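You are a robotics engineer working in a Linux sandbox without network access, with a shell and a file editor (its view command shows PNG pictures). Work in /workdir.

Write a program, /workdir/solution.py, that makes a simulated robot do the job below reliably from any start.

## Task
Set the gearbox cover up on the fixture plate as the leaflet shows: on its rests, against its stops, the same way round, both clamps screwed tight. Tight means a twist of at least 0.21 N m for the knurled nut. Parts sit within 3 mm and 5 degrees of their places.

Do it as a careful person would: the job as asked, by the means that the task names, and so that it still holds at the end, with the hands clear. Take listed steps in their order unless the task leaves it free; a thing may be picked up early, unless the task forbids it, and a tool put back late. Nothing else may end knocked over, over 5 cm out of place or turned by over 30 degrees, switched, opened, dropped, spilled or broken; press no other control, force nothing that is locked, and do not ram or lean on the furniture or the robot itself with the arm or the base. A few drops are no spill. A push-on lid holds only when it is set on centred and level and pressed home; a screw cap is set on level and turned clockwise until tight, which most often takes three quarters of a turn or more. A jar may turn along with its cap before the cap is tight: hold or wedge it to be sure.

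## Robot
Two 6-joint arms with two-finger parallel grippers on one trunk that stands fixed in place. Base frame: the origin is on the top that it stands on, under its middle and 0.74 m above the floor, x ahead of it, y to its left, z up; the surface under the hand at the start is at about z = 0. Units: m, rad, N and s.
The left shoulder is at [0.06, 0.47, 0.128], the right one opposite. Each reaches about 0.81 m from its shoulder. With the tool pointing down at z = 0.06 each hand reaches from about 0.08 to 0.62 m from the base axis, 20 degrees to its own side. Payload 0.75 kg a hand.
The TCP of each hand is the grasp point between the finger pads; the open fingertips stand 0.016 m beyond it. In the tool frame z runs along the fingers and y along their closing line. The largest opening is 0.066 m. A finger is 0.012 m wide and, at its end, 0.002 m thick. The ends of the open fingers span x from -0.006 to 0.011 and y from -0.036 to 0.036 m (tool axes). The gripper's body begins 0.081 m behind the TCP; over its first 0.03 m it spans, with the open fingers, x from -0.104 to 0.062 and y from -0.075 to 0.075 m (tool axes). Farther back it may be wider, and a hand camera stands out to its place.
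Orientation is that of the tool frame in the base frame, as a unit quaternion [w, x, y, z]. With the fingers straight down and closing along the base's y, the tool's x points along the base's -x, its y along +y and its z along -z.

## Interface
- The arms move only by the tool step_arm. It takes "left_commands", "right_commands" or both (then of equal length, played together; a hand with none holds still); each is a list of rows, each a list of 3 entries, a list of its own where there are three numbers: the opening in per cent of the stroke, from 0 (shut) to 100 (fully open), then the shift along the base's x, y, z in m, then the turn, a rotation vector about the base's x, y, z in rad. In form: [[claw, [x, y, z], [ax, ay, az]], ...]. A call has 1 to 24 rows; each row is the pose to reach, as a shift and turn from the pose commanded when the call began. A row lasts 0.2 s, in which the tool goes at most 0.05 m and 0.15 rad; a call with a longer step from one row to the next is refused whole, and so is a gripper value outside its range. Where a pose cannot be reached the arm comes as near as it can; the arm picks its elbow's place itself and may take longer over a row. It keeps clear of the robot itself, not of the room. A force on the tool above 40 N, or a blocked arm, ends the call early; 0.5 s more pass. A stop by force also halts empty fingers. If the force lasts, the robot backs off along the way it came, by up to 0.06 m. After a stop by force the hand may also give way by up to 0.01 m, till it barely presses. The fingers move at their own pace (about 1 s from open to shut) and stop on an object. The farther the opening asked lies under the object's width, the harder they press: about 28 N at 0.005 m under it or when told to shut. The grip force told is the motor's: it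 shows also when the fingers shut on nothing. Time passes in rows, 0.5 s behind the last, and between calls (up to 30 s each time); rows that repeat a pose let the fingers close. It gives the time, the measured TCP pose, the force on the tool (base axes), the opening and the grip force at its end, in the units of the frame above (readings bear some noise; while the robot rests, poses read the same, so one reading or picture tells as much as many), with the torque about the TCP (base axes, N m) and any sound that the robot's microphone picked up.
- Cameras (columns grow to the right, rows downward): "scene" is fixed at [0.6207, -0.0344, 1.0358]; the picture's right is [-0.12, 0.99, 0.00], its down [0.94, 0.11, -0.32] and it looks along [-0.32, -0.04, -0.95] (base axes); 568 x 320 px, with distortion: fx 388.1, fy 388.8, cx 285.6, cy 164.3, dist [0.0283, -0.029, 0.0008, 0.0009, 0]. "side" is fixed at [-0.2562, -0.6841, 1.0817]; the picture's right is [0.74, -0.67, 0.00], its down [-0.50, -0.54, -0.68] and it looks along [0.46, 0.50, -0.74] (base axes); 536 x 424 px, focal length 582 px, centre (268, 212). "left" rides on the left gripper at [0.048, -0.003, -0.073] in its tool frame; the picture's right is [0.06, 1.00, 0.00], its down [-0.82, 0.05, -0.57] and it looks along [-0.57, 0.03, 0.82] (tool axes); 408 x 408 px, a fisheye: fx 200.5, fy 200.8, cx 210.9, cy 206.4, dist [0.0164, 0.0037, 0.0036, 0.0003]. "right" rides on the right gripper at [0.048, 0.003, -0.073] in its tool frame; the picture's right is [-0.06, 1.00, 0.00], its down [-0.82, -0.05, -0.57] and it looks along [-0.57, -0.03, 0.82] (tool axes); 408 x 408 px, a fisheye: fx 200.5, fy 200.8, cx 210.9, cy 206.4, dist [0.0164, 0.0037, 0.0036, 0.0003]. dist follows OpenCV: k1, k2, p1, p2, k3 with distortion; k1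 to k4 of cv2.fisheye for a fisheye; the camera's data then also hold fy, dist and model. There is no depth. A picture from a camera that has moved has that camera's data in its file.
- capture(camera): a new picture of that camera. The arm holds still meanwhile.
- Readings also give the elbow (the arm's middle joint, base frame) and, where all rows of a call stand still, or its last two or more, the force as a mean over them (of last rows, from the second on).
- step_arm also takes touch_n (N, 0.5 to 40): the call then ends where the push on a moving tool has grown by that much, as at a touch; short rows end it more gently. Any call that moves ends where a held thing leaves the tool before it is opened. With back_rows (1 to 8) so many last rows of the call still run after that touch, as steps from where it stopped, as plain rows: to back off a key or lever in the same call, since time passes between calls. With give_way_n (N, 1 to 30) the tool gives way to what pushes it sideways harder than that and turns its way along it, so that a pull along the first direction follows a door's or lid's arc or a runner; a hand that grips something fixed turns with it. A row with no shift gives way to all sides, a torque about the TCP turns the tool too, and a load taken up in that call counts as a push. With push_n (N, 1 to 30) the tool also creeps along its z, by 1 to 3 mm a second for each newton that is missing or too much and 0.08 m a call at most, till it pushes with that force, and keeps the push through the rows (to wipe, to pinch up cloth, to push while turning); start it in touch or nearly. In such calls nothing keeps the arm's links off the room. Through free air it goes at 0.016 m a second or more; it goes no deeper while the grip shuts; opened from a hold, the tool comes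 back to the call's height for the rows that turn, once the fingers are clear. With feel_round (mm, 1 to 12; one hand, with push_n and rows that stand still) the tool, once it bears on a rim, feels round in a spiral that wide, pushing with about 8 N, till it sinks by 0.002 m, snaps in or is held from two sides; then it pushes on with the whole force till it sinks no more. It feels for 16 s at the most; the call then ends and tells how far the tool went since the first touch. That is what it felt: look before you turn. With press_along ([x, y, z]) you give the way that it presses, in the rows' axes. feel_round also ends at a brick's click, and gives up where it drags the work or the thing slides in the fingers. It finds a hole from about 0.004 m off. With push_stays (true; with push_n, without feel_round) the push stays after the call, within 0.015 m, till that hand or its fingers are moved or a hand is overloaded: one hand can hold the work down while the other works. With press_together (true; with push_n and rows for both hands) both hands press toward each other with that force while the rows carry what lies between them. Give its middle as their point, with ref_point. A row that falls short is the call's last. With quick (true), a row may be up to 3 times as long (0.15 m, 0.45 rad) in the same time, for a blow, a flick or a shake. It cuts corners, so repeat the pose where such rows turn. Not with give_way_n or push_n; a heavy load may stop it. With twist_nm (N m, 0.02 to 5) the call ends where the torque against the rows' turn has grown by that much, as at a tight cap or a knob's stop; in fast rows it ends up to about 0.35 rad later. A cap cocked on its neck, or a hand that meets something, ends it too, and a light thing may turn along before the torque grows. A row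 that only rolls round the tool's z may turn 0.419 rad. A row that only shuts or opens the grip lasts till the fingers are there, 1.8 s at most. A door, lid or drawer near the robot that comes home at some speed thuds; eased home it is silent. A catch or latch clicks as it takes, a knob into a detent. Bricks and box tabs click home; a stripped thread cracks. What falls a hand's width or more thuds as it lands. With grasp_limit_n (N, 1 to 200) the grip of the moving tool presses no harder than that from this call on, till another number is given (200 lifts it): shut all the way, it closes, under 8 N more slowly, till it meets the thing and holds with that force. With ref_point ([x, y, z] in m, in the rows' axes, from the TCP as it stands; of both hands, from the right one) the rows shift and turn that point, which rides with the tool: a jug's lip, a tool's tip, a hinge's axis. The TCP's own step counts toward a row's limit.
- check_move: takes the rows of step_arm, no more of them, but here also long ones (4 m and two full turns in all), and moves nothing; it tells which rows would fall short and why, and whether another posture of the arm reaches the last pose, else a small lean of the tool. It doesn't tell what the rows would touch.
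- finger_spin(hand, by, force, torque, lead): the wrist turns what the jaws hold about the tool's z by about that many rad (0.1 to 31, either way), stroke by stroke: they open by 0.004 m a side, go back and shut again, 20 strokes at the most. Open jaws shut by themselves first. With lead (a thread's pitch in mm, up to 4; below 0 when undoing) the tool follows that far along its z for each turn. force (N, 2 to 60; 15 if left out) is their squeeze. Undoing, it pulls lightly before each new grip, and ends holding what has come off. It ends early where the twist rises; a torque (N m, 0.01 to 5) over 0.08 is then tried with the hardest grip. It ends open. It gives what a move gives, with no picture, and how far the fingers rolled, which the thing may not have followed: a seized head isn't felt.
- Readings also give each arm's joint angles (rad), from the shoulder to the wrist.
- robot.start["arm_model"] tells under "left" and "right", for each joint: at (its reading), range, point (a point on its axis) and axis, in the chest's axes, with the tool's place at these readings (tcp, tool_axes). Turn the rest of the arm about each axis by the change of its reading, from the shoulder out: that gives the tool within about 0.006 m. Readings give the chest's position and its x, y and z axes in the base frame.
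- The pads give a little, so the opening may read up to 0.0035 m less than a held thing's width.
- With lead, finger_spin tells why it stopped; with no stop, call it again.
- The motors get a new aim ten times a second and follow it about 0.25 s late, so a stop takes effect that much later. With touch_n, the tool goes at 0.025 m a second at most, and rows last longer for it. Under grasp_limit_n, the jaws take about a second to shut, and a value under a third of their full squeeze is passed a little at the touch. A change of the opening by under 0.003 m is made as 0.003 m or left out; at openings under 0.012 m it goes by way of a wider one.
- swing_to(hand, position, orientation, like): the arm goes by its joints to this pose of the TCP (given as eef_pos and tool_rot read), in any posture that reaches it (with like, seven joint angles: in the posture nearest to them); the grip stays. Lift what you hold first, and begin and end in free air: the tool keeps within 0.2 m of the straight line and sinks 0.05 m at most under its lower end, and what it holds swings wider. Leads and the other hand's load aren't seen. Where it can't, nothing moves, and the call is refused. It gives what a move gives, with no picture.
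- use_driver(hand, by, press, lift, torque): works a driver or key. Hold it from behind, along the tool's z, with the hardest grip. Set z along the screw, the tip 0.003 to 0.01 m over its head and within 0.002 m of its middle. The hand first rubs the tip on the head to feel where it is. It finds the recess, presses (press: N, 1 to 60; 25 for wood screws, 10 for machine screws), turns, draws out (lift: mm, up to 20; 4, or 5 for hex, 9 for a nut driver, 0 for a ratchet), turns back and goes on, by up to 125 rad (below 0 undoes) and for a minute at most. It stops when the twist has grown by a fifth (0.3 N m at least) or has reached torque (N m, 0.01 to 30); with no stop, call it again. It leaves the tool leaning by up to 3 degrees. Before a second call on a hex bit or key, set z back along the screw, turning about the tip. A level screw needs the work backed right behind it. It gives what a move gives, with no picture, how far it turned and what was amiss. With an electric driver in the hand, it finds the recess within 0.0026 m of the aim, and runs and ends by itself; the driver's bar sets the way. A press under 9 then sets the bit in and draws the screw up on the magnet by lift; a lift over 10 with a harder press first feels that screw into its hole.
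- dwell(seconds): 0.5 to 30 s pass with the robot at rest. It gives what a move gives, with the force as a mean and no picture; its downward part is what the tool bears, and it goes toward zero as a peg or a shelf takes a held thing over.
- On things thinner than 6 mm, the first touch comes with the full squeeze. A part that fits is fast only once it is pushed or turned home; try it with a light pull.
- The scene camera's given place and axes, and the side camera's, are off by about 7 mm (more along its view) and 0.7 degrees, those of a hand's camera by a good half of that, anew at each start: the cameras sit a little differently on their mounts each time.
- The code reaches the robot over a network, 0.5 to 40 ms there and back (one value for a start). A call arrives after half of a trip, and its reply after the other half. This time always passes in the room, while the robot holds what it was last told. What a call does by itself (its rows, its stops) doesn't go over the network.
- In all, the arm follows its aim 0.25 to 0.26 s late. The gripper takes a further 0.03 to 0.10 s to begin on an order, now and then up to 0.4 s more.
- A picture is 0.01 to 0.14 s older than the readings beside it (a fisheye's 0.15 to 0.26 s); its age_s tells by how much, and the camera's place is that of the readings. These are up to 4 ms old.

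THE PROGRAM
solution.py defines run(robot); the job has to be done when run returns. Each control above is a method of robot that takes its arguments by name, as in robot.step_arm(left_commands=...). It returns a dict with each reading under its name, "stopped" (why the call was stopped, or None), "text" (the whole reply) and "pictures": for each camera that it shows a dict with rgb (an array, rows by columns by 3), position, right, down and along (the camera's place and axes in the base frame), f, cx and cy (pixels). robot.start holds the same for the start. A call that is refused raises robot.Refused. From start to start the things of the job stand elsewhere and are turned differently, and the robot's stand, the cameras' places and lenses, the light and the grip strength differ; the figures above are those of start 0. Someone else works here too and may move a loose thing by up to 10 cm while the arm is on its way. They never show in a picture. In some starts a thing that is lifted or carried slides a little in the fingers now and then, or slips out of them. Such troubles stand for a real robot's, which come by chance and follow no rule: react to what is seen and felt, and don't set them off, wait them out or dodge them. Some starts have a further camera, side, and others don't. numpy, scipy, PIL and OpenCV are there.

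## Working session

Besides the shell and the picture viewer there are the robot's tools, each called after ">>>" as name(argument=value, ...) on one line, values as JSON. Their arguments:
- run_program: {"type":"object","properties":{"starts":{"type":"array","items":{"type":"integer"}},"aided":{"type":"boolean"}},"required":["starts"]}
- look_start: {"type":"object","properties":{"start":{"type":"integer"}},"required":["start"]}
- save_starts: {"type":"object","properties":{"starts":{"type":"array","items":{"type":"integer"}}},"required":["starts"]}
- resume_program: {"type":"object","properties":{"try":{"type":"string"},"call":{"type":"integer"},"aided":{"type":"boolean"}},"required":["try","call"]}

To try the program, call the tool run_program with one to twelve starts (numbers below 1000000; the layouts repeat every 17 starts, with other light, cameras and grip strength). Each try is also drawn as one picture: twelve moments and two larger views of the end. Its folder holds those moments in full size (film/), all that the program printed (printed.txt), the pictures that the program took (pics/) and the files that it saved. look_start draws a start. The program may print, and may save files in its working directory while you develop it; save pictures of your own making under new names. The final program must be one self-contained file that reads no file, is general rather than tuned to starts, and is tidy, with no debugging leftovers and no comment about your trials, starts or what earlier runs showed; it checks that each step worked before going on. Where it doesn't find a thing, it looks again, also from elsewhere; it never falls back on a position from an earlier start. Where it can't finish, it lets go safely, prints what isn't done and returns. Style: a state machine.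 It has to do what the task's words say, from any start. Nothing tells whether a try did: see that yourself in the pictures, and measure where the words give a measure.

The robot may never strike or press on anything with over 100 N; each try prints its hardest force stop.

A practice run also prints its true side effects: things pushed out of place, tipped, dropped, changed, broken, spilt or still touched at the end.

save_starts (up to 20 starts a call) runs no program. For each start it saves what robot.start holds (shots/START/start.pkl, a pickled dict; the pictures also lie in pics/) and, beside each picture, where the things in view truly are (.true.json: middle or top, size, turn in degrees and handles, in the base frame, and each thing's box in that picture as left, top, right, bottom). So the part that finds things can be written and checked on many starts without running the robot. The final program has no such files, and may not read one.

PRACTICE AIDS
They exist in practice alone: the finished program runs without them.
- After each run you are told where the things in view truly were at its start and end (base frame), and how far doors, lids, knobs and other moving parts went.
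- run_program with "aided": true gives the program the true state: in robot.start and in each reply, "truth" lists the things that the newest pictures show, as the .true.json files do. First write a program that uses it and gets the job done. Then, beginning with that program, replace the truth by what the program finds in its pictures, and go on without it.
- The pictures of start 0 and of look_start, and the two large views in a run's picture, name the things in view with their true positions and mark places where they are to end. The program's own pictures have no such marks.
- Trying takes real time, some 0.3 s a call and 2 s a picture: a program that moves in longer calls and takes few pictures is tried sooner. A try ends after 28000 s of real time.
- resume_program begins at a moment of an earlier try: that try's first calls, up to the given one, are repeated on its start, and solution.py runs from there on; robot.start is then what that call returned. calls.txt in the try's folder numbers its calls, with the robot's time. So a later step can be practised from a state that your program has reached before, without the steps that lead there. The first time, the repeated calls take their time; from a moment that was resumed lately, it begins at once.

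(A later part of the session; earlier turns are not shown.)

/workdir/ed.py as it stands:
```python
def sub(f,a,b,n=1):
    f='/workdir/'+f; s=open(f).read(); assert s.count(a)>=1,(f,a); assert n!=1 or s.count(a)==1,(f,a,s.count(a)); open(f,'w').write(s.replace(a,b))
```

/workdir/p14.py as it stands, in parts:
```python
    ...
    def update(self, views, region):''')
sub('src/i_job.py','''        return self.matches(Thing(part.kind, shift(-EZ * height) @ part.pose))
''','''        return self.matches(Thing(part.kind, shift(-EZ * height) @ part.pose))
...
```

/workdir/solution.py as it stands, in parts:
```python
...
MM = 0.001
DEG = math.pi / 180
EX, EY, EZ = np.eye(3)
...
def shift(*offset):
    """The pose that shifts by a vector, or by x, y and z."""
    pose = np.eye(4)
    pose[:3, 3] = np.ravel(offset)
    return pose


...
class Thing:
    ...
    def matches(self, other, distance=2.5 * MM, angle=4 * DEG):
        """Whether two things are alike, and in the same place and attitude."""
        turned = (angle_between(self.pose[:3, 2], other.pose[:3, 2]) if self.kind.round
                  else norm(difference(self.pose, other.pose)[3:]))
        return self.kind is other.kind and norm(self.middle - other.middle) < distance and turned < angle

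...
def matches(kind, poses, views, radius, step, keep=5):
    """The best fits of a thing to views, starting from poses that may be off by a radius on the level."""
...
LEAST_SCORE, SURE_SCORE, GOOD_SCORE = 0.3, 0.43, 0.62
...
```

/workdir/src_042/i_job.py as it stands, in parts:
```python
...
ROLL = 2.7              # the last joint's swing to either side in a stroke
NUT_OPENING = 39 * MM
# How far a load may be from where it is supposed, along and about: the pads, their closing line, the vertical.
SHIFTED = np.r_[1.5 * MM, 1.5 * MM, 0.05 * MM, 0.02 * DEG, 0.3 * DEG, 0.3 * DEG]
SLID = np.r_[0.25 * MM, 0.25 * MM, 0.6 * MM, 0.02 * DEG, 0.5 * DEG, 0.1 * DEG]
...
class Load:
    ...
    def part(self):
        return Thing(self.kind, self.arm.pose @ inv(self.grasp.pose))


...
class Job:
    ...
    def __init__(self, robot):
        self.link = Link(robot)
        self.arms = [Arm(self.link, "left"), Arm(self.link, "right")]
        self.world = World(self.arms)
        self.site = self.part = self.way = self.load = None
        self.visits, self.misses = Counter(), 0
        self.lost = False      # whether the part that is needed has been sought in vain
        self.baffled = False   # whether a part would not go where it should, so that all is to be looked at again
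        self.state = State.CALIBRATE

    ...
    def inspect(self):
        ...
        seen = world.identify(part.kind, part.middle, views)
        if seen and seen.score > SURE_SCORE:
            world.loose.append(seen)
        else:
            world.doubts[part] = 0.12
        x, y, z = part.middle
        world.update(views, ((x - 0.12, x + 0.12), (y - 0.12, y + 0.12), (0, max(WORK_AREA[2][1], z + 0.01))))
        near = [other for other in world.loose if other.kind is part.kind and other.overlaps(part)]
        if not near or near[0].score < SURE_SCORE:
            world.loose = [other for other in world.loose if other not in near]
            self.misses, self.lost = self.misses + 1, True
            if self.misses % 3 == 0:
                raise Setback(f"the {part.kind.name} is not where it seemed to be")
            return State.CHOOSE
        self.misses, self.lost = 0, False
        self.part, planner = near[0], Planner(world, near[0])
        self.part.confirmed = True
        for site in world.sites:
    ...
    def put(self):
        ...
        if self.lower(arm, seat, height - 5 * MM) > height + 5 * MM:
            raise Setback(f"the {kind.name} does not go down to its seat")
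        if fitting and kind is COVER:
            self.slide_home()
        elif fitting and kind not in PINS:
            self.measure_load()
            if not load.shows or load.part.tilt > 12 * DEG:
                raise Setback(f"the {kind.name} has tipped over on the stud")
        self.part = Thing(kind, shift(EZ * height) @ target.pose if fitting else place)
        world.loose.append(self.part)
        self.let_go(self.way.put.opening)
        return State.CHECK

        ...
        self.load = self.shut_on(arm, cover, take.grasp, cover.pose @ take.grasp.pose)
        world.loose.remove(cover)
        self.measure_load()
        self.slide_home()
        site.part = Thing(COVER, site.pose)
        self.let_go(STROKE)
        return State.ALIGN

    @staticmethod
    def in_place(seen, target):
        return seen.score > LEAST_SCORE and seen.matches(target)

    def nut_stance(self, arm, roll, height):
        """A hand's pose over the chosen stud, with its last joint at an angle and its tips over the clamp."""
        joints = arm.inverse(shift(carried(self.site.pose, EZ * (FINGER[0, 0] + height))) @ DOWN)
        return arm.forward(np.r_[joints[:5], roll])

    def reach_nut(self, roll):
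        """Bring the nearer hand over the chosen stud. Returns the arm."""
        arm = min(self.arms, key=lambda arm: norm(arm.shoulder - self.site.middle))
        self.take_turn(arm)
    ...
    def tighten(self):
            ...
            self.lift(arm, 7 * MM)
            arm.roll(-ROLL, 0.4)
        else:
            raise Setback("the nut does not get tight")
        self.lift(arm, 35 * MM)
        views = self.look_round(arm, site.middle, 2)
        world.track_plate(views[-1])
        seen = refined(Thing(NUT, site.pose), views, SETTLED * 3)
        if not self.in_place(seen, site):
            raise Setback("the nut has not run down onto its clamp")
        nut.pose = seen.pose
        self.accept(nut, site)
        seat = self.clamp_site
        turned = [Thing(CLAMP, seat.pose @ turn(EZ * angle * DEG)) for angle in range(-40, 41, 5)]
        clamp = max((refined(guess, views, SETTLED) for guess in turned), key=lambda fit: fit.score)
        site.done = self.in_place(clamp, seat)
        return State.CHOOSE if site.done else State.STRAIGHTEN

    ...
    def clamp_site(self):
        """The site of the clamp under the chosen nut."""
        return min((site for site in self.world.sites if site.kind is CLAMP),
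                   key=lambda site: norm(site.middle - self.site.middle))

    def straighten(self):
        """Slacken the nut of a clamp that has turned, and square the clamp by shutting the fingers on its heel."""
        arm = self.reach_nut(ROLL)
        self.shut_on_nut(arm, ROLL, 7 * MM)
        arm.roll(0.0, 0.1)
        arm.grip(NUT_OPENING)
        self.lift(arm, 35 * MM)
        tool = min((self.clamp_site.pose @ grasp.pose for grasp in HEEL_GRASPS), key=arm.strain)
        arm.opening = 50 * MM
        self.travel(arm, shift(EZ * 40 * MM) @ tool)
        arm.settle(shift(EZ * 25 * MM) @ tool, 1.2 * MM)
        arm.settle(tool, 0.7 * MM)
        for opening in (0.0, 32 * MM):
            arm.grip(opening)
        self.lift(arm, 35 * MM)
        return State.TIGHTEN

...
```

```bash
cd /workdir && cp solution.py solution_042.bak && python - <<'EOF'
from ed import sub
f='src/i_job.py'
sub(f,"""NUT_OPENING = 39 * MM
""","""NUT_OPENING = 39 * MM
HALF_HIDDEN_SCORE = 0.2   # of a match that is believed for a clamp under its nut
""")
sub(f,"        site.done = self.in_place(clamp, seat)\n","        site.done = clamp.score > HALF_HIDDEN_SCORE and clamp.matches(seat)\n")
sub(f,"        if not self.in_place(seen, site):\n","        if seen.score <= LEAST_SCORE or not seen.matches(site):\n")
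sub(f,'''    @staticmethod
    def in_place(seen, target):
        return seen.score > LEAST_SCORE and seen.matches(target)

''','')
sub(f,"""        self.visits, self.misses = Counter(), 0
""","""        self.visits, self.misses = Counter(), 0
        self.released = None   # the part that was last put somewhere, as it ought to stand
""")
sub(f,"        self.part = Thing(kind, shift(EZ * height) @ target.pose if fitting else place)\n",
      "        self.part = self.released = Thing(kind, shift(EZ * height) @ target.pose if fitting else place)\n")
sub(f,"""        if not near or near[0].score < SURE_SCORE:
""","""        if part is self.released and not any(other.matches(part, 6 * MM, 20 * DEG) for other in near):
            print(f"INSPECT: the {part.kind.name} has not stayed as it was put")
        if not near or near[0].score < SURE_SCORE:
""")
sub(f,'''on its heel."""
''','''on its heel."""
        print(f"STRAIGHTEN: the {self.clamp_site.name} is not square")
''')
EOF
grep -n "in_place" -r src; python build.py && python -m py_compile solution.py && awk 'length>120' solution.py | wc -l; python -m pyflakes solution.py 2>&1 | head; diff solution_042.bak solution.py; grep -n "^class Site" -A24 src/*.py | cut -c1-140; md5sum solution.py
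```

```text
0
python3.13: No module named pyflakes
1649a1650
> HALF_HIDDEN_SCORE = 0.2   # of a match that is believed for a clamp under its nut
1754a1756
>         self.released = None   # the part that was last put somewhere, as it ought to stand
1971a1974,1975
>         if part is self.released and not any(other.matches(part, 6 * MM, 20 * DEG) for other in near):
>             print(f"INSPECT: the {part.kind.name} has not stayed as it was put")
2088c2092
<         self.part = Thing(kind, shift(EZ * height) @ target.pose if fitting else place)
---
>         self.part = self.released = Thing(kind, shift(EZ * height) @ target.pose if fitting else place)
2192,2195d2195
<     @staticmethod
<     def in_place(seen, target):
<         return seen.score > LEAST_SCORE and seen.matches(target)
< 
2239c2239
<         if not self.in_place(seen, site):
---
>         if seen.score <= LEAST_SCORE or not seen.matches(site):
2246c2246
<         site.done = self.in_place(clamp, seat)
---
>         site.done = clamp.score > HALF_HIDDEN_SCORE and clamp.matches(seat)
2256a2257
>         print(f"STRAIGHTEN: the {self.clamp_site.name} is not square")
src/i_job.py:48:class Site(Thing):
src/i_job.py-49-    """A place of the leaflet, and the part that is fitted there."""
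src/i_job.py-50-    name: str = ""
src/i_job.py-51-    part: Thing = None
src/i_job.py-52-    done: bool = False
src/i_job.py-53-
src/i_job.py-54-    def holds(self, part):
src/i_job.py-55-        """Whether a part is here. A nut may still be anywhere on the thread."""
src/i_job.py-56-        height = np.clip(part.pose[2, 3] - self.pose[2, 3], 0, THREAD_LENGTH * (self.kind is NUT))
src/i_job.py-57-        return self.matches(Thing(part.kind, shift(-EZ * height) @ part.pose))
src/i_job.py-58-
src/i_job.py-59-    def filled(self, seen, views):
src/i_job.py-60-        """Whether a fit to some views shows the part here, and the right way up."""
src/i_job.py-61-        return seen.score > LEAST_SCORE and self.holds(seen) and not (self.kind.round and flip_score(seen, views) > 0.4)
src/i_job.py-62-
src/i_job.py-63-
src/i_job.py-64-@dataclass
src/i_job.py-65-class Load:
src/i_job.py-66-    """A part in a hand."""
src/i_job.py-67-    arm: Arm
src/i_job.py-68-    kind: Kind
src/i_job.py-69-    grasp: Grasp
src/i_job.py-70-    width: float = 0.0   # of the fingers when its place in them was last measured
src/i_job.py-71-    shows: bool = False  # in the last picture
src/i_job.py-72-    failures: int = 0
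50d1ed6da54b57c85062ea85266e66a5  solution.py
```

>>> run_program(starts=[136,137,138,139,140,141])

```text
start 136: the program ran to its end; ended at 1530 s after 709 calls; force stops 0; side effects: none; picture: runs/045_start136/film.png
truly, at the start (base frame, m): fixture plate middle [0.342, -0.09, 0.054], turned -90.0 degrees; rest button middle [0.327, 0.085, 0.026], turned -90.0 degrees; rest button middle [0.422, 0.331, 0.008], turned 5.0 degrees; rest button middle [0.376, 0.24, 0.025], turned -126.0 degrees; stop post middle [0.473, -0.146, 0.033], turned 104.0 degrees; stop post middle [0.415, 0.164, 0.033], turned -68.0 degrees; stop post middle [0.564, 0.188, 0.009], turned 89.0 degrees; cast gearbox cover middle [0.472, 0.14, 0.025], turned 93.0 degrees; heel clamp middle [0.43, -0.28, 0.041], turned -90.0 degrees; heel clamp middle [0.43, -0.36, 0.041], turned -90.0 degrees; knurled nut middle [0.501, -0.34, 0.02], turned 93.0 degrees; knurled nut middle [0.359, -0.454, 0.013], turned 177.0 degrees; clamp holder middle [0.432, -0.32, 0.036], turned -90.0 degrees; measuring fixture kit board middle [0.372, -0.09, 0.012], turned -90.0 degrees; red banana plug middle [0.252, 0.295, 0.006], turned -90.0 degrees; red test lead middle [0.406, 0.316, 0.003]
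truly, at the end (base frame, m): fixture plate middle [0.342, -0.091, 0.054], turned -90.0 degrees; rest button middle [0.329, -0.04, 0.037], turned -15.0 degrees; rest button middle [0.354, -0.09, 0.037], turned -56.0 degrees; rest button middle [0.329, -0.14, 0.037], turned 165.0 degrees; stop post middle [0.354, -0.015, 0.045], turned 105.0 degrees; stop post middle [0.379, -0.04, 0.045], turned -54.0 degrees; stop post middle [0.379, -0.141, 0.045], turned -34.0 degrees; cast gearbox cover middle [0.342, -0.09, 0.063], turned -90.0 degrees; heel clamp middle [0.303, -0.14, 0.055], turned -90.0 degrees; heel clamp middle [0.302, -0.041, 0.055], turned -89.0 degrees; knurled nut middle [0.304, -0.041, 0.083], turned 12.0 degrees; knurled nut middle [0.304, -0.141, 0.083], turned -172.0 degrees; yellow banana plug middle [0.252, 0.38, 0.006], turned -90.0 degrees; red banana plug middle [0.252, 0.335, 0.006], turned -90.0 degrees; yellow banana plug middle [0.252, 0.42, 0.006], turned -90.0 degrees; red banana plug middle [0.252, 0.295, 0.006], turned -90.0 degrees

start 137: the program ran to its end; ended at 1521 s after 728 calls; force stops 0; side effects: none; picture: runs/045_start137/film.png
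truly, at the start (base frame, m): fixture plate middle [0.342, -0.04, 0.054], turned -90.0 degrees; rest button middle [0.378, 0.213, 0.02], turned -22.0 degrees; rest button middle [0.327, 0.19, 0.026], turned -90.0 degrees; rest button middle [0.327, 0.16, 0.025], turned -76.0 degrees; stop post middle [0.457, -0.033, 0.033], turned 34.0 degrees; stop post middle [0.342, 0.233, 0.033], turned 41.0 degrees; stop post middle [0.404, 0.307, 0.033], turned 70.0 degrees; cast gearbox cover middle [0.472, 0.19, 0.025], turned 93.0 degrees; heel clamp middle [0.43, -0.23, 0.041], turned -90.0 degrees; heel clamp middle [0.43, -0.31, 0.041], turned -90.0 degrees; knurled nut middle [0.322, -0.32, 0.02], turned -11.0 degrees; knurled nut middle [0.392, -0.379, 0.02], turned -27.0 degrees; measuring fixture kit board middle [0.372, -0.04, 0.012], turned -90.0 degrees; clamp holder middle [0.432, -0.27, 0.036], turned -90.0 degrees; red banana plug middle [0.252, 0.345, 0.006], turned -90.0 degrees; red test lead middle [0.406, 0.365, 0.003]
truly, at the end (base frame, m): fixture plate middle [0.342, -0.04, 0.054], turned -90.0 degrees; rest button middle [0.354, -0.04, 0.037], turned 135.0 degrees; rest button middle [0.329, 0.01, 0.037], turned 146.0 degrees; rest button middle [0.329, -0.09, 0.037], turned 146.0 degrees; stop post middle [0.38, 0.01, 0.045], turned 76.0 degrees; stop post middle [0.355, 0.035, 0.045], turned 24.0 degrees; stop post middle [0.38, -0.09, 0.045], turned -17.0 degrees; cast gearbox cover middle [0.343, -0.039, 0.063], turned -90.0 degrees; heel clamp middle [0.303, -0.09, 0.055], turned -90.0 degrees; heel clamp middle [0.303, 0.009, 0.055], turned -88.0 degrees; knurled nut middle [0.305, 0.01, 0.083], turned -34.0 degrees; knurled nut middle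 [0.305, -0.09, 0.083], turned -93.0 degrees; red banana plug middle [0.252, 0.345, 0.006], turned -90.0 degrees; red banana plug middle [0.252, 0.385, 0.006], turned -90.0 degrees; black banana plug middle [0.252, -0.425, 0.006], turned -90.0 degrees; yellow banana plug middle [0.252, 0.43, 0.006], turned -90.0 degrees

start 138: the program ran to its end; ended at 1781 s after 761 calls; force stops 0; side effects: none; picture: runs/045_start138/film.png
truly, at the start (base frame, m): fixture plate middle [0.292, -0.09, 0.054], turned -90.0 degrees; rest button middle [0.31, 0.208, 0.02], turned 66.0 degrees; rest button middle [0.294, 0.243, 0.025], turned 81.0 degrees; rest button middle [0.373, 0.253, 0.025], turned 48.0 degrees; stop post middle [0.43, -0.048, 0.033], turned 140.0 degrees; stop post middle [0.449, 0.24, 0.033], turned -163.0 degrees; stop post middle [0.515, 0.199, 0.009], turned 90.0 degrees; cast gearbox cover middle [0.422, 0.14, 0.025], turned 93.0 degrees; heel clamp middle [0.38, -0.28, 0.041], turned -90.0 degrees; heel clamp middle [0.38, -0.36, 0.041], turned -90.0 degrees; knurled nut middle [0.291, -0.397, 0.02], turned 130.0 degrees; knurled nut middle [0.359, -0.456, 0.013], turned 32.0 degrees; measuring fixture kit board middle [0.322, -0.09, 0.012], turned -90.0 degrees; red test lead middle [0.356, 0.315, 0.003]; clamp holder middle [0.382, -0.32, 0.036], turned -90.0 degrees; red banana plug middle [0.202, 0.295, 0.006], turned -90.0 degrees
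truly, at the end (base frame, m): fixture plate middle [0.292, -0.09, 0.054], turned -90.0 degrees; rest button middle [0.304, -0.09, 0.037], turned 165.0 degrees; rest button middle [0.279, -0.14, 0.037], turned -16.0 degrees; rest button middle [0.279, -0.04, 0.037], turned 78.0 degrees; stop post middle [0.33, -0.04, 0.045], turned -165.0 degrees; stop post middle [0.305, -0.015, 0.045], turned 151.0 degrees; stop post middle [0.33, -0.14, 0.045], turned -42.0 degrees; cast gearbox cover middle [0.293, -0.089, 0.063], turned -90.0 degrees; heel clamp middle [0.253, -0.14, 0.055], turned -90.0 degrees; heel clamp middle [0.253, -0.039, 0.055], turned -90.0 degrees; knurled nut middle [0.255, -0.04, 0.083], turned 101.0 degrees; knurled nut middle [0.255, -0.14, 0.083], turned 125.0 degrees; yellow banana plug middle [0.202, 0.38, 0.006], turned -90.0 degrees; red banana plug middle [0.202, 0.335, 0.006], turned -90.0 degrees; yellow banana plug middle [0.202, 0.42, 0.006], turned -90.0 degrees; red banana plug middle [0.202, 0.295, 0.006], turned -90.0 degrees
PICK: the left arm was stopped: stopped in row 6 (left hand): the held thing left the tool; the commanded pose is now the measured one

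start 139: the program ran to its end; ended at 1652 s after 729 calls; force stops 0; side effects: none; picture: runs/045_start139/film.png
truly, at the start (base frame, m): fixture plate middle [0.292, -0.09, 0.054], turned -90.0 degrees; rest button middle [0.243, 0.211, 0.02], turned -110.0 degrees; rest button middle [0.268, 0.05, 0.02], turned -23.0 degrees; rest button middle [0.476, 0.215, 0.025], turned 165.0 degrees; stop post middle [0.328, 0.101, 0.021], turned 154.0 degrees; stop post middle [0.389, 0.285, 0.012], turned -14.0 degrees; stop post middle [0.305, 0.188, 0.033], turned 38.0 degrees; cast gearbox cover middle [0.422, 0.14, 0.025], turned 93.0 degrees; heel clamp middle [0.38, -0.28, 0.041], turned -90.0 degrees; heel clamp middle [0.38, -0.36, 0.041], turned -90.0 degrees; knurled nut middle [0.272, -0.245, 0.02], turned 22.0 degrees; knurled nut middle [0.363, -0.454, 0.013], turned -2.0 degrees; measuring fixture kit board middle [0.322, -0.09, 0.012], turned -90.0 degrees; clamp holder middle [0.382, -0.32, 0.036], turned -90.0 degrees; leaflet middle [0.589, -0.05, 0.133], turned -90.0 degrees; red test lead middle [0.356, 0.315, 0.003]
truly, at the end (base frame, m): fixture plate middle [0.292, -0.09, 0.054], turned -90.0 degrees; rest button middle [0.28, -0.14, 0.037], turned 124.0 degrees; rest button middle [0.304, -0.091, 0.037], turned -109.0 degrees; rest button middle [0.279, -0.041, 0.037], turned 166.0 degrees; stop post middle [0.33, -0.04, 0.045], turned -124.0 degrees; stop post middle [0.33, -0.14, 0.045], turned 169.0 degrees; stop post middle [0.304, -0.015, 0.045], turned 98.0 degrees; cast gearbox cover middle [0.293, -0.089, 0.063], turned -90.0 degrees; heel clamp middle [0.253, -0.14, 0.055], turned -90.0 degrees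; heel clamp middle [0.253, -0.04, 0.055], turned -90.0 degrees; knurled nut middle [0.255, -0.04, 0.083], turned 3.0 degrees; knurled nut middle [0.255, -0.14, 0.083], turned 96.0 degrees; yellow banana plug middle [0.202, 0.38, 0.006], turned -90.0 degrees; red banana plug middle [0.202, 0.335, 0.006], turned -90.0 degrees; yellow banana plug middle [0.202, 0.42, 0.006], turned -90.0 degrees; red banana plug middle [0.202, 0.295, 0.006], turned -90.0 degrees

start 140: the program ran to its end; ended at 1438 s after 708 calls; force stops 0; side effects: none; picture: runs/045_start140/film.png
truly, at the start (base frame, m): fixture plate middle [0.394, -0.042, 0.054], turned -73.0 degrees; rest button middle [0.35, 0.239, 0.025], turned -103.0 degrees; rest button middle [0.433, 0.292, 0.025], turned -87.0 degrees; rest button middle [0.308, 0.217, 0.02], turned -159.0 degrees; stop post middle [0.362, 0.138, 0.033], turned -84.0 degrees; stop post middle [0.47, 0.309, 0.033], turned -139.0 degrees; stop post middle [0.525, 0.246, 0.033], turned -96.0 degrees; cast gearbox cover middle [0.472, 0.19, 0.025], turned 93.0 degrees; heel clamp middle [0.43, -0.23, 0.041], turned -90.0 degrees; heel clamp middle [0.43, -0.31, 0.041], turned -90.0 degrees; knurled nut middle [0.322, -0.23, 0.02], turned -90.0 degrees; knurled nut middle [0.351, -0.317, 0.02], turned 147.0 degrees; measuring fixture kit board middle [0.372, -0.04, 0.012], turned -90.0 degrees; clamp holder middle [0.432, -0.27, 0.036], turned -90.0 degrees; red banana plug middle [0.252, 0.345, 0.006], turned -90.0 degrees; red test lead middle [0.406, 0.365, 0.003]
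truly, at the end (base frame, m): fixture plate middle [0.394, -0.042, 0.054], turned -73.0 degrees; rest button middle [0.367, 0.002, 0.037], turned -33.0 degrees; rest button middle [0.397, -0.094, 0.037], turned 33.0 degrees; rest button middle [0.406, -0.038, 0.037], turned -77.0 degrees; stop post middle [0.445, -0.079, 0.045], turned -10.0 degrees; stop post middle [0.415, 0.017, 0.045], turned 162.0 degrees; stop post middle [0.384, 0.033, 0.045], turned -126.0 degrees; cast gearbox cover middle [0.394, -0.041, 0.063], turned -73.0 degrees; heel clamp middle [0.372, -0.101, 0.055], turned -73.0 degrees; heel clamp middle [0.342, -0.006, 0.055], turned -73.0 degrees; knurled nut middle [0.373, -0.101, 0.083], turned -123.0 degrees; knurled nut middle [0.343, -0.005, 0.083], turned 100.0 degrees; red banana plug middle [0.252, 0.345, 0.006], turned -90.0 degrees; red banana plug middle [0.252, 0.385, 0.006], turned -90.0 degrees; black banana plug middle [0.252, -0.425, 0.006], turned -90.0 degrees; yellow banana plug middle [0.252, 0.43, 0.006], turned -90.0 degrees

start 141: the program ran to its end; ended at 1333 s after 657 calls; force stops 0; side effects: none; picture: runs/045_start141/film.png
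truly, at the start (base frame, m): fixture plate middle [0.374, -0.04, 0.054], turned -14.0 degrees; rest button middle [0.412, 0.211, 0.025], turned -161.0 degrees; rest button middle [0.359, 0.187, 0.025], turned -78.0 degrees; rest button middle [0.327, 0.245, 0.026], turned -90.0 degrees; stop post middle [0.363, 0.121, 0.021], turned -112.0 degrees; stop post middle [0.456, 0.301, 0.033], turned 75.0 degrees; stop post middle [0.402, 0.295, 0.033], turned -37.0 degrees; cast gearbox cover middle [0.472, 0.19, 0.025], turned 93.0 degrees; heel clamp middle [0.43, -0.23, 0.041], turned -90.0 degrees; heel clamp middle [0.43, -0.31, 0.041], turned -90.0 degrees; knurled nut middle [0.509, -0.349, 0.02], turned 139.0 degrees; knurled nut middle [0.349, -0.342, 0.02], turned -107.0 degrees; measuring fixture kit board middle [0.372, -0.04, 0.012], turned -90.0 degrees; clamp holder middle [0.432, -0.27, 0.036], turned -90.0 degrees; red banana plug middle [0.252, 0.345, 0.006], turned -90.0 degrees; red banana plug middle [0.252, 0.385, 0.006], turned -90.0 degrees
truly, at the end (base frame, m): fixture plate middle [0.374, -0.04, 0.054], turned -14.0 degrees; rest button middle [0.42, -0.064, 0.037], turned -175.0 degrees; rest button middle [0.323, -0.041, 0.037], turned -136.0 degrees; rest button middle [0.377, -0.028, 0.037], turned -159.0 degrees; stop post middle [0.431, -0.015, 0.045], turned 124.0 degrees; stop post middle [0.304, -0.011, 0.045], turned -46.0 degrees; stop post middle [0.334, 0.008, 0.045], turned -7.0 degrees; cast gearbox cover middle [0.373, -0.04, 0.063], turned -13.0 degrees; heel clamp middle [0.414, -0.09, 0.055], turned -13.0 degrees; heel clamp middle [0.316, -0.067, 0.055], turned -14.0 degrees; knurled nut middle [0.317, -0.065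, 0.083], turned 138.0 degrees; knurled nut middle [0.414, -0.089, 0.083], turned -160.0 degrees; red banana plug middle [0.252, 0.345, 0.006], turned -90.0 degrees; red banana plug middle [0.252, 0.385, 0.006], turned -90.0 degrees; black banana plug middle [0.252, -0.425, 0.006], turned -90.0 degrees; yellow banana plug middle [0.252, 0.43, 0.006], turned -90.0 degrees
```

>>> run_program(starts=[142,143,144,145,146,147])

```text
start 142: the program ran to its end; ended at 1533 s after 757 calls; force stops 0; side effects: none; picture: runs/046_start142/film.png
truly, at the start (base frame, m): fixture plate middle [0.375, -0.067, 0.054], turned -23.0 degrees; rest button middle [0.375, 0.164, 0.02], turned 157.0 degrees; rest button middle [0.385, 0.248, 0.025], turned 117.0 degrees; rest button middle [0.47, 0.252, 0.025], turned -160.0 degrees; stop post middle [0.363, 0.076, 0.021], turned -41.0 degrees; stop post middle [0.427, 0.241, 0.033], turned -100.0 degrees; stop post middle [0.351, 0.227, 0.021], turned 145.0 degrees; cast gearbox cover middle [0.472, 0.14, 0.025], turned 93.0 degrees; heel clamp middle [0.43, -0.28, 0.041], turned -90.0 degrees; heel clamp middle [0.43, -0.36, 0.041], turned -90.0 degrees; knurled nut middle [0.322, -0.28, 0.02], turned -90.0 degrees; knurled nut middle [0.353, -0.344, 0.02], turned 156.0 degrees; red banana plug middle [0.252, 0.295, 0.006], turned -90.0 degrees; measuring fixture kit board middle [0.372, -0.09, 0.012], turned -90.0 degrees; red test lead middle [0.406, 0.315, 0.003]; red banana plug middle [0.252, 0.335, 0.006], turned -90.0 degrees
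truly, at the end (base frame, m): fixture plate middle [0.375, -0.067, 0.054], turned -23.0 degrees; rest button middle [0.38, -0.056, 0.037], turned -157.0 degrees; rest button middle [0.416, -0.098, 0.037], turned -78.0 degrees; rest button middle [0.324, -0.06, 0.037], turned -159.0 degrees; stop post middle [0.436, -0.052, 0.045], turned -78.0 degrees; stop post middle [0.31, -0.027, 0.045], turned -130.0 degrees; stop post middle [0.344, -0.013, 0.045], turned -40.0 degrees; cast gearbox cover middle [0.374, -0.066, 0.063], turned -23.0 degrees; heel clamp middle [0.406, -0.123, 0.055], turned -23.0 degrees; heel clamp middle [0.314, -0.084, 0.055], turned -23.0 degrees; knurled nut middle [0.406, -0.121, 0.083], turned -97.0 degrees; knurled nut middle [0.314, -0.083, 0.083], turned 167.0 degrees; yellow banana plug middle [0.252, 0.38, 0.006], turned -90.0 degrees; red banana plug middle [0.252, 0.335, 0.006], turned -90.0 degrees; yellow banana plug middle [0.252, 0.42, 0.006], turned -90.0 degrees; red banana plug middle [0.252, 0.295, 0.006], turned -90.0 degrees

start 143: the program ran to its end; ended at 1706 s after 841 calls; force stops 0; side effects: none; picture: runs/046_start143/film.png
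truly, at the start (base frame, m): fixture plate middle [0.336, -0.098, 0.054], turned -2.0 degrees; rest button middle [0.304, 0.18, 0.025], turned 178.0 degrees; rest button middle [0.277, 0.14, 0.026], turned -90.0 degrees; rest button middle [0.37, 0.235, 0.025], turned 48.0 degrees; stop post middle [0.334, 0.022, 0.033], turned 61.0 degrees; stop post middle [0.41, 0.252, 0.033], turned 25.0 degrees; stop post middle [0.309, 0.213, 0.033], turned 105.0 degrees; cast gearbox cover middle [0.422, 0.14, 0.025], turned 93.0 degrees; heel clamp middle [0.38, -0.28, 0.041], turned -90.0 degrees; heel clamp middle [0.38, -0.36, 0.041], turned -90.0 degrees; knurled nut middle [0.381, -0.425, 0.02], turned 8.0 degrees; knurled nut middle [0.466, -0.351, 0.02], turned 97.0 degrees; measuring fixture kit board middle [0.322, -0.09, 0.012], turned -90.0 degrees; red test lead middle [0.356, 0.315, 0.003]; clamp holder middle [0.382, -0.32, 0.036], turned -90.0 degrees; red banana plug middle [0.202, 0.295, 0.006], turned -90.0 degrees
truly, at the end (base frame, m): fixture plate middle [0.336, -0.098, 0.054], turned -2.0 degrees; rest button middle [0.286, -0.109, 0.037], turned 58.0 degrees; rest button middle [0.337, -0.086, 0.037], turned -150.0 degrees; rest button middle [0.386, -0.113, 0.037], turned 31.0 degrees; stop post middle [0.387, -0.062, 0.045], turned 69.0 degrees; stop post middle [0.261, -0.084, 0.045], turned -20.0 degrees; stop post middle [0.288, -0.059, 0.045], turned 32.0 degrees; cast gearbox cover middle [0.336, -0.098, 0.063], turned -2.0 degrees; heel clamp middle [0.284, -0.137, 0.055], turned -2.0 degrees; heel clamp middle [0.384, -0.14, 0.055], turned -2.0 degrees; knurled nut middle [0.385, -0.137, 0.083], turned -17.0 degrees; knurled nut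 middle [0.285, -0.134, 0.083], turned 98.0 degrees; red banana plug middle [0.202, 0.335, 0.006], turned -90.0 degrees; yellow banana plug middle [0.202, 0.38, 0.006], turned -90.0 degrees; red banana plug middle [0.202, 0.295, 0.006], turned -90.0 degrees; yellow banana plug middle [0.202, 0.42, 0.006], turned -90.0 degrees
PUT: the right arm was stopped: stopped in row 6 (right hand): the held thing left the tool; the commanded pose is now the measured one
PUT: the right arm cannot follow a planned way

start 144: the program ran to its end; ended at 6474 s after 2743 calls; force stops 0; side effects: none; picture: runs/046_start144/film.png
truly, at the start (base frame, m): fixture plate middle [0.342, -0.04, 0.054], turned -90.0 degrees; rest button middle [0.37, 0.185, 0.025], turned -76.0 degrees; rest button middle [0.343, 0.233, 0.025], turned -68.0 degrees; rest button middle [0.459, 0.299, 0.025], turned -159.0 degrees; stop post middle [0.479, 0.077, 0.033], turned -36.0 degrees; stop post middle [0.398, 0.28, 0.033], turned 103.0 degrees; stop post middle [0.333, 0.17, 0.033], turned 23.0 degrees; cast gearbox cover middle [0.472, 0.19, 0.025], turned 93.0 degrees; heel clamp middle [0.43, -0.23, 0.041], turned -90.0 degrees; heel clamp middle [0.43, -0.31, 0.041], turned -90.0 degrees; knurled nut middle [0.351, -0.264, 0.02], turned 149.0 degrees; knurled nut middle [0.406, -0.4, 0.012], turned -65.0 degrees; measuring fixture kit board middle [0.372, -0.04, 0.012], turned -90.0 degrees; clamp holder middle [0.432, -0.27, 0.036], turned -90.0 degrees; red banana plug middle [0.252, 0.345, 0.006], turned -90.0 degrees; leaflet middle [0.639, 0.0, 0.133], turned -90.0 degrees
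truly, at the end (base frame, m): fixture plate middle [0.342, -0.04, 0.054], turned -90.0 degrees; rest button middle [0.355, -0.04, 0.037], turned -120.0 degrees; rest button middle [0.329, -0.09, 0.037], turned -21.0 degrees; rest button middle [0.329, 0.01, 0.037], turned -129.0 degrees; stop post middle [0.38, -0.09, 0.045], turned 35.0 degrees; stop post middle [0.38, 0.01, 0.045], turned 103.0 degrees; stop post middle [0.354, 0.035, 0.045], turned 11.0 degrees; cast gearbox cover middle [0.342, -0.039, 0.063], turned -90.0 degrees; heel clamp middle [0.303, -0.09, 0.055], turned -86.0 degrees; heel clamp middle [0.303, 0.011, 0.055], turned -90.0 degrees; knurled nut middle [0.305, 0.01, 0.083], turned 80.0 degrees; knurled nut middle [0.304, -0.09, 0.083], turned -106.0 degrees; red banana plug middle [0.252, 0.345, 0.006], turned -90.0 degrees; red banana plug middle [0.252, 0.385, 0.006], turned -90.0 degrees; yellow banana plug middle [0.252, 0.43, 0.006], turned -90.0 degrees; black banana plug middle [0.252, -0.425, 0.006], turned -90.0 degrees
PUT: the right arm was stopped: stopped in row 6 (right hand): the held thing left the tool; the commanded pose is now the measured one
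PICK: the fingers missed the nut
HAND_OVER: the left arm was stopped: stopped in row 24 (left hand): the held thing left the tool; the commanded pose is now the measured one
CHOOSE: no nut is in sight
CHOOSE: no nut is in sight
CHOOSE: no nut is in sight
CHOOSE: no nut is in sight
CHOOSE: no nut is in sight
CHOOSE: no nut is in sight
CHOOSE: no nut is in sight
CHOOSE: no nut is in sight
CHOOSE: no nut is in sight
CHOOSE: no nut is in sight
CHOOSE: no nut is in sight
CHOOSE: no nut is in sight
INSPECT: the nut is not where it seemed to be
CHOOSE: no nut is in sight
INSPECT: the nut is not where it seemed to be
CHOOSE: no nut is in sight
CHOOSE: no nut is in sight
CHOOSE: no nut is in sight
INSPECT: the nut is not where it seemed to be
CHOOSE: no nut is in sight
CHOOSE: no nut is in sight
CHOOSE: no nut is in sight
CHOOSE: no nut is in sight
CHOOSE: no nut is in sight
CHOOSE: no nut is in sight

start 145: the program ran to its end; ended at 1499 s after 727 calls; force stops 0; side effects: none; picture: runs/046_start145/film.png
truly, at the start (base frame, m): fixture plate middle [0.342, -0.04, 0.054], turned -90.0 degrees; rest button middle [0.334, 0.158, 0.02], turned -163.0 degrees; rest button middle [0.476, 0.283, 0.025], turned -48.0 degrees; rest button middle [0.604, 0.251, 0.008], turned -122.0 degrees; stop post middle [0.477, -0.061, 0.033], turned -21.0 degrees; stop post middle [0.322, 0.223, 0.033], turned 75.0 degrees; stop post middle [0.433, 0.321, 0.021], turned -156.0 degrees; cast gearbox cover middle [0.472, 0.19, 0.025], turned 93.0 degrees; heel clamp middle [0.43, -0.23, 0.041], turned -90.0 degrees; heel clamp middle [0.43, -0.31, 0.041], turned -90.0 degrees; knurled nut middle [0.391, -0.399, 0.013], turned 89.0 degrees; knurled nut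 middle [0.356, -0.307, 0.02], turned -42.0 degrees; measuring fixture kit board middle [0.372, -0.04, 0.012], turned -90.0 degrees; clamp holder middle [0.432, -0.27, 0.036], turned -90.0 degrees; red banana plug middle [0.252, 0.345, 0.006], turned -90.0 degrees; leaflet middle [0.639, 0.0, 0.133], turned -90.0 degrees
truly, at the end (base frame, m): fixture plate middle [0.342, -0.04, 0.054], turned -90.0 degrees; rest button middle [0.329, -0.09, 0.037], turned -53.0 degrees; rest button middle [0.329, 0.01, 0.037], turned -14.0 degrees; rest button middle [0.355, -0.04, 0.037], turned -84.0 degrees; stop post middle [0.38, 0.01, 0.045], turned 24.0 degrees; stop post middle [0.38, -0.09, 0.045], turned 166.0 degrees; stop post middle [0.355, 0.035, 0.045], turned 175.0 degrees; cast gearbox cover middle [0.342, -0.04, 0.063], turned -90.0 degrees; heel clamp middle [0.303, -0.09, 0.055], turned -90.0 degrees; heel clamp middle [0.303, 0.01, 0.055], turned -91.0 degrees; knurled nut middle [0.304, -0.09, 0.083], turned 91.0 degrees; knurled nut middle [0.305, 0.01, 0.083], turned -29.0 degrees; red banana plug middle [0.252, 0.345, 0.006], turned -90.0 degrees; red banana plug middle [0.252, 0.385, 0.006], turned -90.0 degrees; black banana plug middle [0.252, -0.425, 0.006], turned -90.0 degrees; yellow banana plug middle [0.252, 0.43, 0.006], turned -90.0 degrees

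start 146: the program ran to its end; ended at 1733 s after 816 calls; force stops 0; side effects: none; picture: runs/046_start146/film.png
truly, at the start (base frame, m): fixture plate middle [0.342, -0.09, 0.054], turned -90.0 degrees; rest button middle [0.405, 0.207, 0.025], turned -116.0 degrees; rest button middle [0.363, 0.162, 0.025], turned -72.0 degrees; rest button middle [0.384, 0.269, 0.013], turned 164.0 degrees; stop post middle [0.497, -0.076, 0.033], turned 44.0 degrees; stop post middle [0.322, 0.216, 0.033], turned -121.0 degrees; stop post middle [0.484, 0.245, 0.033], turned 143.0 degrees; cast gearbox cover middle [0.472, 0.14, 0.025], turned 93.0 degrees; heel clamp middle [0.43, -0.28, 0.041], turned -90.0 degrees; heel clamp middle [0.43, -0.36, 0.041], turned -90.0 degrees; knurled nut middle [0.45, -0.449, 0.013], turned 121.0 degrees; knurled nut middle [0.363, -0.455, 0.013], turned -5.0 degrees; measuring fixture kit board middle [0.372, -0.09, 0.012], turned -90.0 degrees; clamp holder middle [0.432, -0.32, 0.036], turned -90.0 degrees; red banana plug middle [0.252, 0.295, 0.006], turned -90.0 degrees; red banana plug middle [0.252, 0.335, 0.006], turned -90.0 degrees
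truly, at the end (base frame, m): fixture plate middle [0.342, -0.09, 0.054], turned -90.0 degrees; rest button middle [0.329, -0.04, 0.037], turned -27.0 degrees; rest button middle [0.355, -0.09, 0.037], turned -109.0 degrees; rest button middle [0.33, -0.14, 0.037], turned 119.0 degrees; stop post middle [0.38, -0.04, 0.045], turned 88.0 degrees; stop post middle [0.355, -0.015, 0.045], turned -74.0 degrees; stop post middle [0.38, -0.14, 0.045], turned 79.0 degrees; cast gearbox cover middle [0.343, -0.09, 0.063], turned -90.0 degrees; heel clamp middle [0.304, -0.139, 0.055], turned -90.0 degrees; heel clamp middle [0.303, -0.039, 0.055], turned -90.0 degrees; knurled nut middle [0.305, -0.04, 0.083], turned 173.0 degrees; knurled nut middle [0.305, -0.14, 0.083], turned -49.0 degrees; yellow banana plug middle [0.252, 0.38, 0.006], turned -90.0 degrees; red banana plug middle [0.252, 0.335, 0.006], turned -90.0 degrees; yellow banana plug middle [0.252, 0.42, 0.006], turned -90.0 degrees; red banana plug middle [0.252, 0.295, 0.006], turned -90.0 degrees
PICK: the left arm was stopped: stopped in row 8 (left hand): the held thing left the tool; the commanded pose is now the measured one

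start 147: the program ran to its end; ended at 1525 s after 752 calls; force stops 0; side effects: none; picture: runs/046_start147/film.png
truly, at the start (base frame, m): fixture plate middle [0.292, -0.09, 0.054], turned -90.0 degrees; rest button middle [0.291, 0.231, 0.025], turned 27.0 degrees; rest button middle [0.308, 0.157, 0.025], turned 111.0 degrees; rest button middle [0.375, 0.313, 0.013], turned -177.0 degrees; stop post middle [0.283, -0.239, 0.033], turned 31.0 degrees; stop post middle [0.409, 0.248, 0.033], turned 97.0 degrees; stop post middle [0.317, 0.195, 0.033], turned 3.0 degrees; cast gearbox cover middle [0.422, 0.14, 0.025], turned 93.0 degrees; heel clamp middle [0.38, -0.28, 0.041], turned -90.0 degrees; heel clamp middle [0.38, -0.36, 0.041], turned -90.0 degrees; knurled nut middle [0.297, -0.39, 0.02], turned -30.0 degrees; knurled nut middle [0.401, -0.414, 0.02], turned -93.0 degrees; clamp holder middle [0.382, -0.32, 0.036], turned -90.0 degrees; measuring fixture kit board middle [0.322, -0.09, 0.012], turned -90.0 degrees; leaflet middle [0.589, -0.05, 0.133], turned -90.0 degrees; red test lead middle [0.356, 0.315, 0.003]
truly, at the end (base frame, m): fixture plate middle [0.292, -0.091, 0.054], turned -90.0 degrees; rest button middle [0.279, -0.041, 0.037], turned -105.0 degrees; rest button middle [0.28, -0.141, 0.037], turned 35.0 degrees; rest button middle [0.305, -0.091, 0.037], turned -34.0 degrees; stop post middle [0.305, -0.015, 0.045], turned 45.0 degrees; stop post middle [0.33, -0.041, 0.045], turned 68.0 degrees; stop post middle [0.33, -0.141, 0.045], turned -42.0 degrees; cast gearbox cover middle [0.293, -0.09, 0.063], turned -90.0 degrees; heel clamp middle [0.253, -0.141, 0.055], turned -90.0 degrees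; heel clamp middle [0.253, -0.04, 0.055], turned -90.0 degrees; knurled nut middle [0.255, -0.141, 0.083], turned -22.0 degrees; knurled nut middle [0.255, -0.041, 0.083], turned -101.0 degrees; yellow banana plug middle [0.202, 0.38, 0.006], turned -90.0 degrees; red banana plug middle [0.202, 0.335, 0.006], turned -90.0 degrees; yellow banana plug middle [0.202, 0.42, 0.006], turned -90.0 degrees; red banana plug middle [0.202, 0.295, 0.006], turned -90.0 degrees
```

```bash
cd /workdir && md5sum solution.py && uniq -c runs/046_start144/printed.txt | cut -c1-150; ls runs/046_start144/pics/*.png | wc -l; ls runs/046_start144/pics | grep png | sed 's/.png//; s/_left/L/; s/_right/R/' | sort -n | awk '$1+0>480 && $1+0<860' | tr '\n' ' '; echo; ls runs/046_start144/pics | grep png | sed 's/.png//; s/_left/L/; s/_right/R/' | sort -n | tail -40 | tr '\n' ' '
```

```text
50d1ed6da54b57c85062ea85266e66a5  solution.py
      1 PUT: the right arm was stopped: stopped in row 6 (right hand): the held thing left the tool; the commanded pose is now the measured one
      1 PICK: the fingers missed the nut
      1 HAND_OVER: the left arm was stopped: stopped in row 24 (left hand): the held thing left the tool; the commanded pose is now the measured one
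     12 CHOOSE: no nut is in sight
      1 INSPECT: the nut is not where it seemed to be
      1 CHOOSE: no nut is in sight
      1 INSPECT: the nut is not where it seemed to be
      3 CHOOSE: no nut is in sight
      1 INSPECT: the nut is not where it seemed to be
      6 CHOOSE: no nut is in sight
983
485R 490R 492R 494R 497R 499R 505R 509R 513R 518R 520R 523R 526R 528R 533R 537R 546R 551R 557L 637L 639L 642R 644R 648R 651R 656R 661R 673R 676R 682R 688R 692L 693R 695L 697L 699L 701L 703L 706L 710L 714R 716R 719R 722R 724R 726R 728R 731R 733R 739L 742L 744L 746L 758R 763L 764R 766L 768L 770L 772L 774L 776L 779L 781L 785R 787R 789R 791R 793R 796R 798R 800R 806L 809L 811L 813L 820L 829R 833L 834R 836L 838L 840L 842L 845L 847L 849L 851L 855R 857R 859R 
2642L 2644L 2646L 2648L 2651L 2653L 2655L 2659L 2664R 2666R 2668R 2670R 2672R 2674R 2676R 2678R 2681R 2684R 2687R 2690R 2692R 2695R 2697R 2700R 2702R 2704R 2706R 2708R 2711R 2721R 2723R 2726R 2729R 2734R 2738R 2744R 2749R 2752R 2824R 2827R 
```

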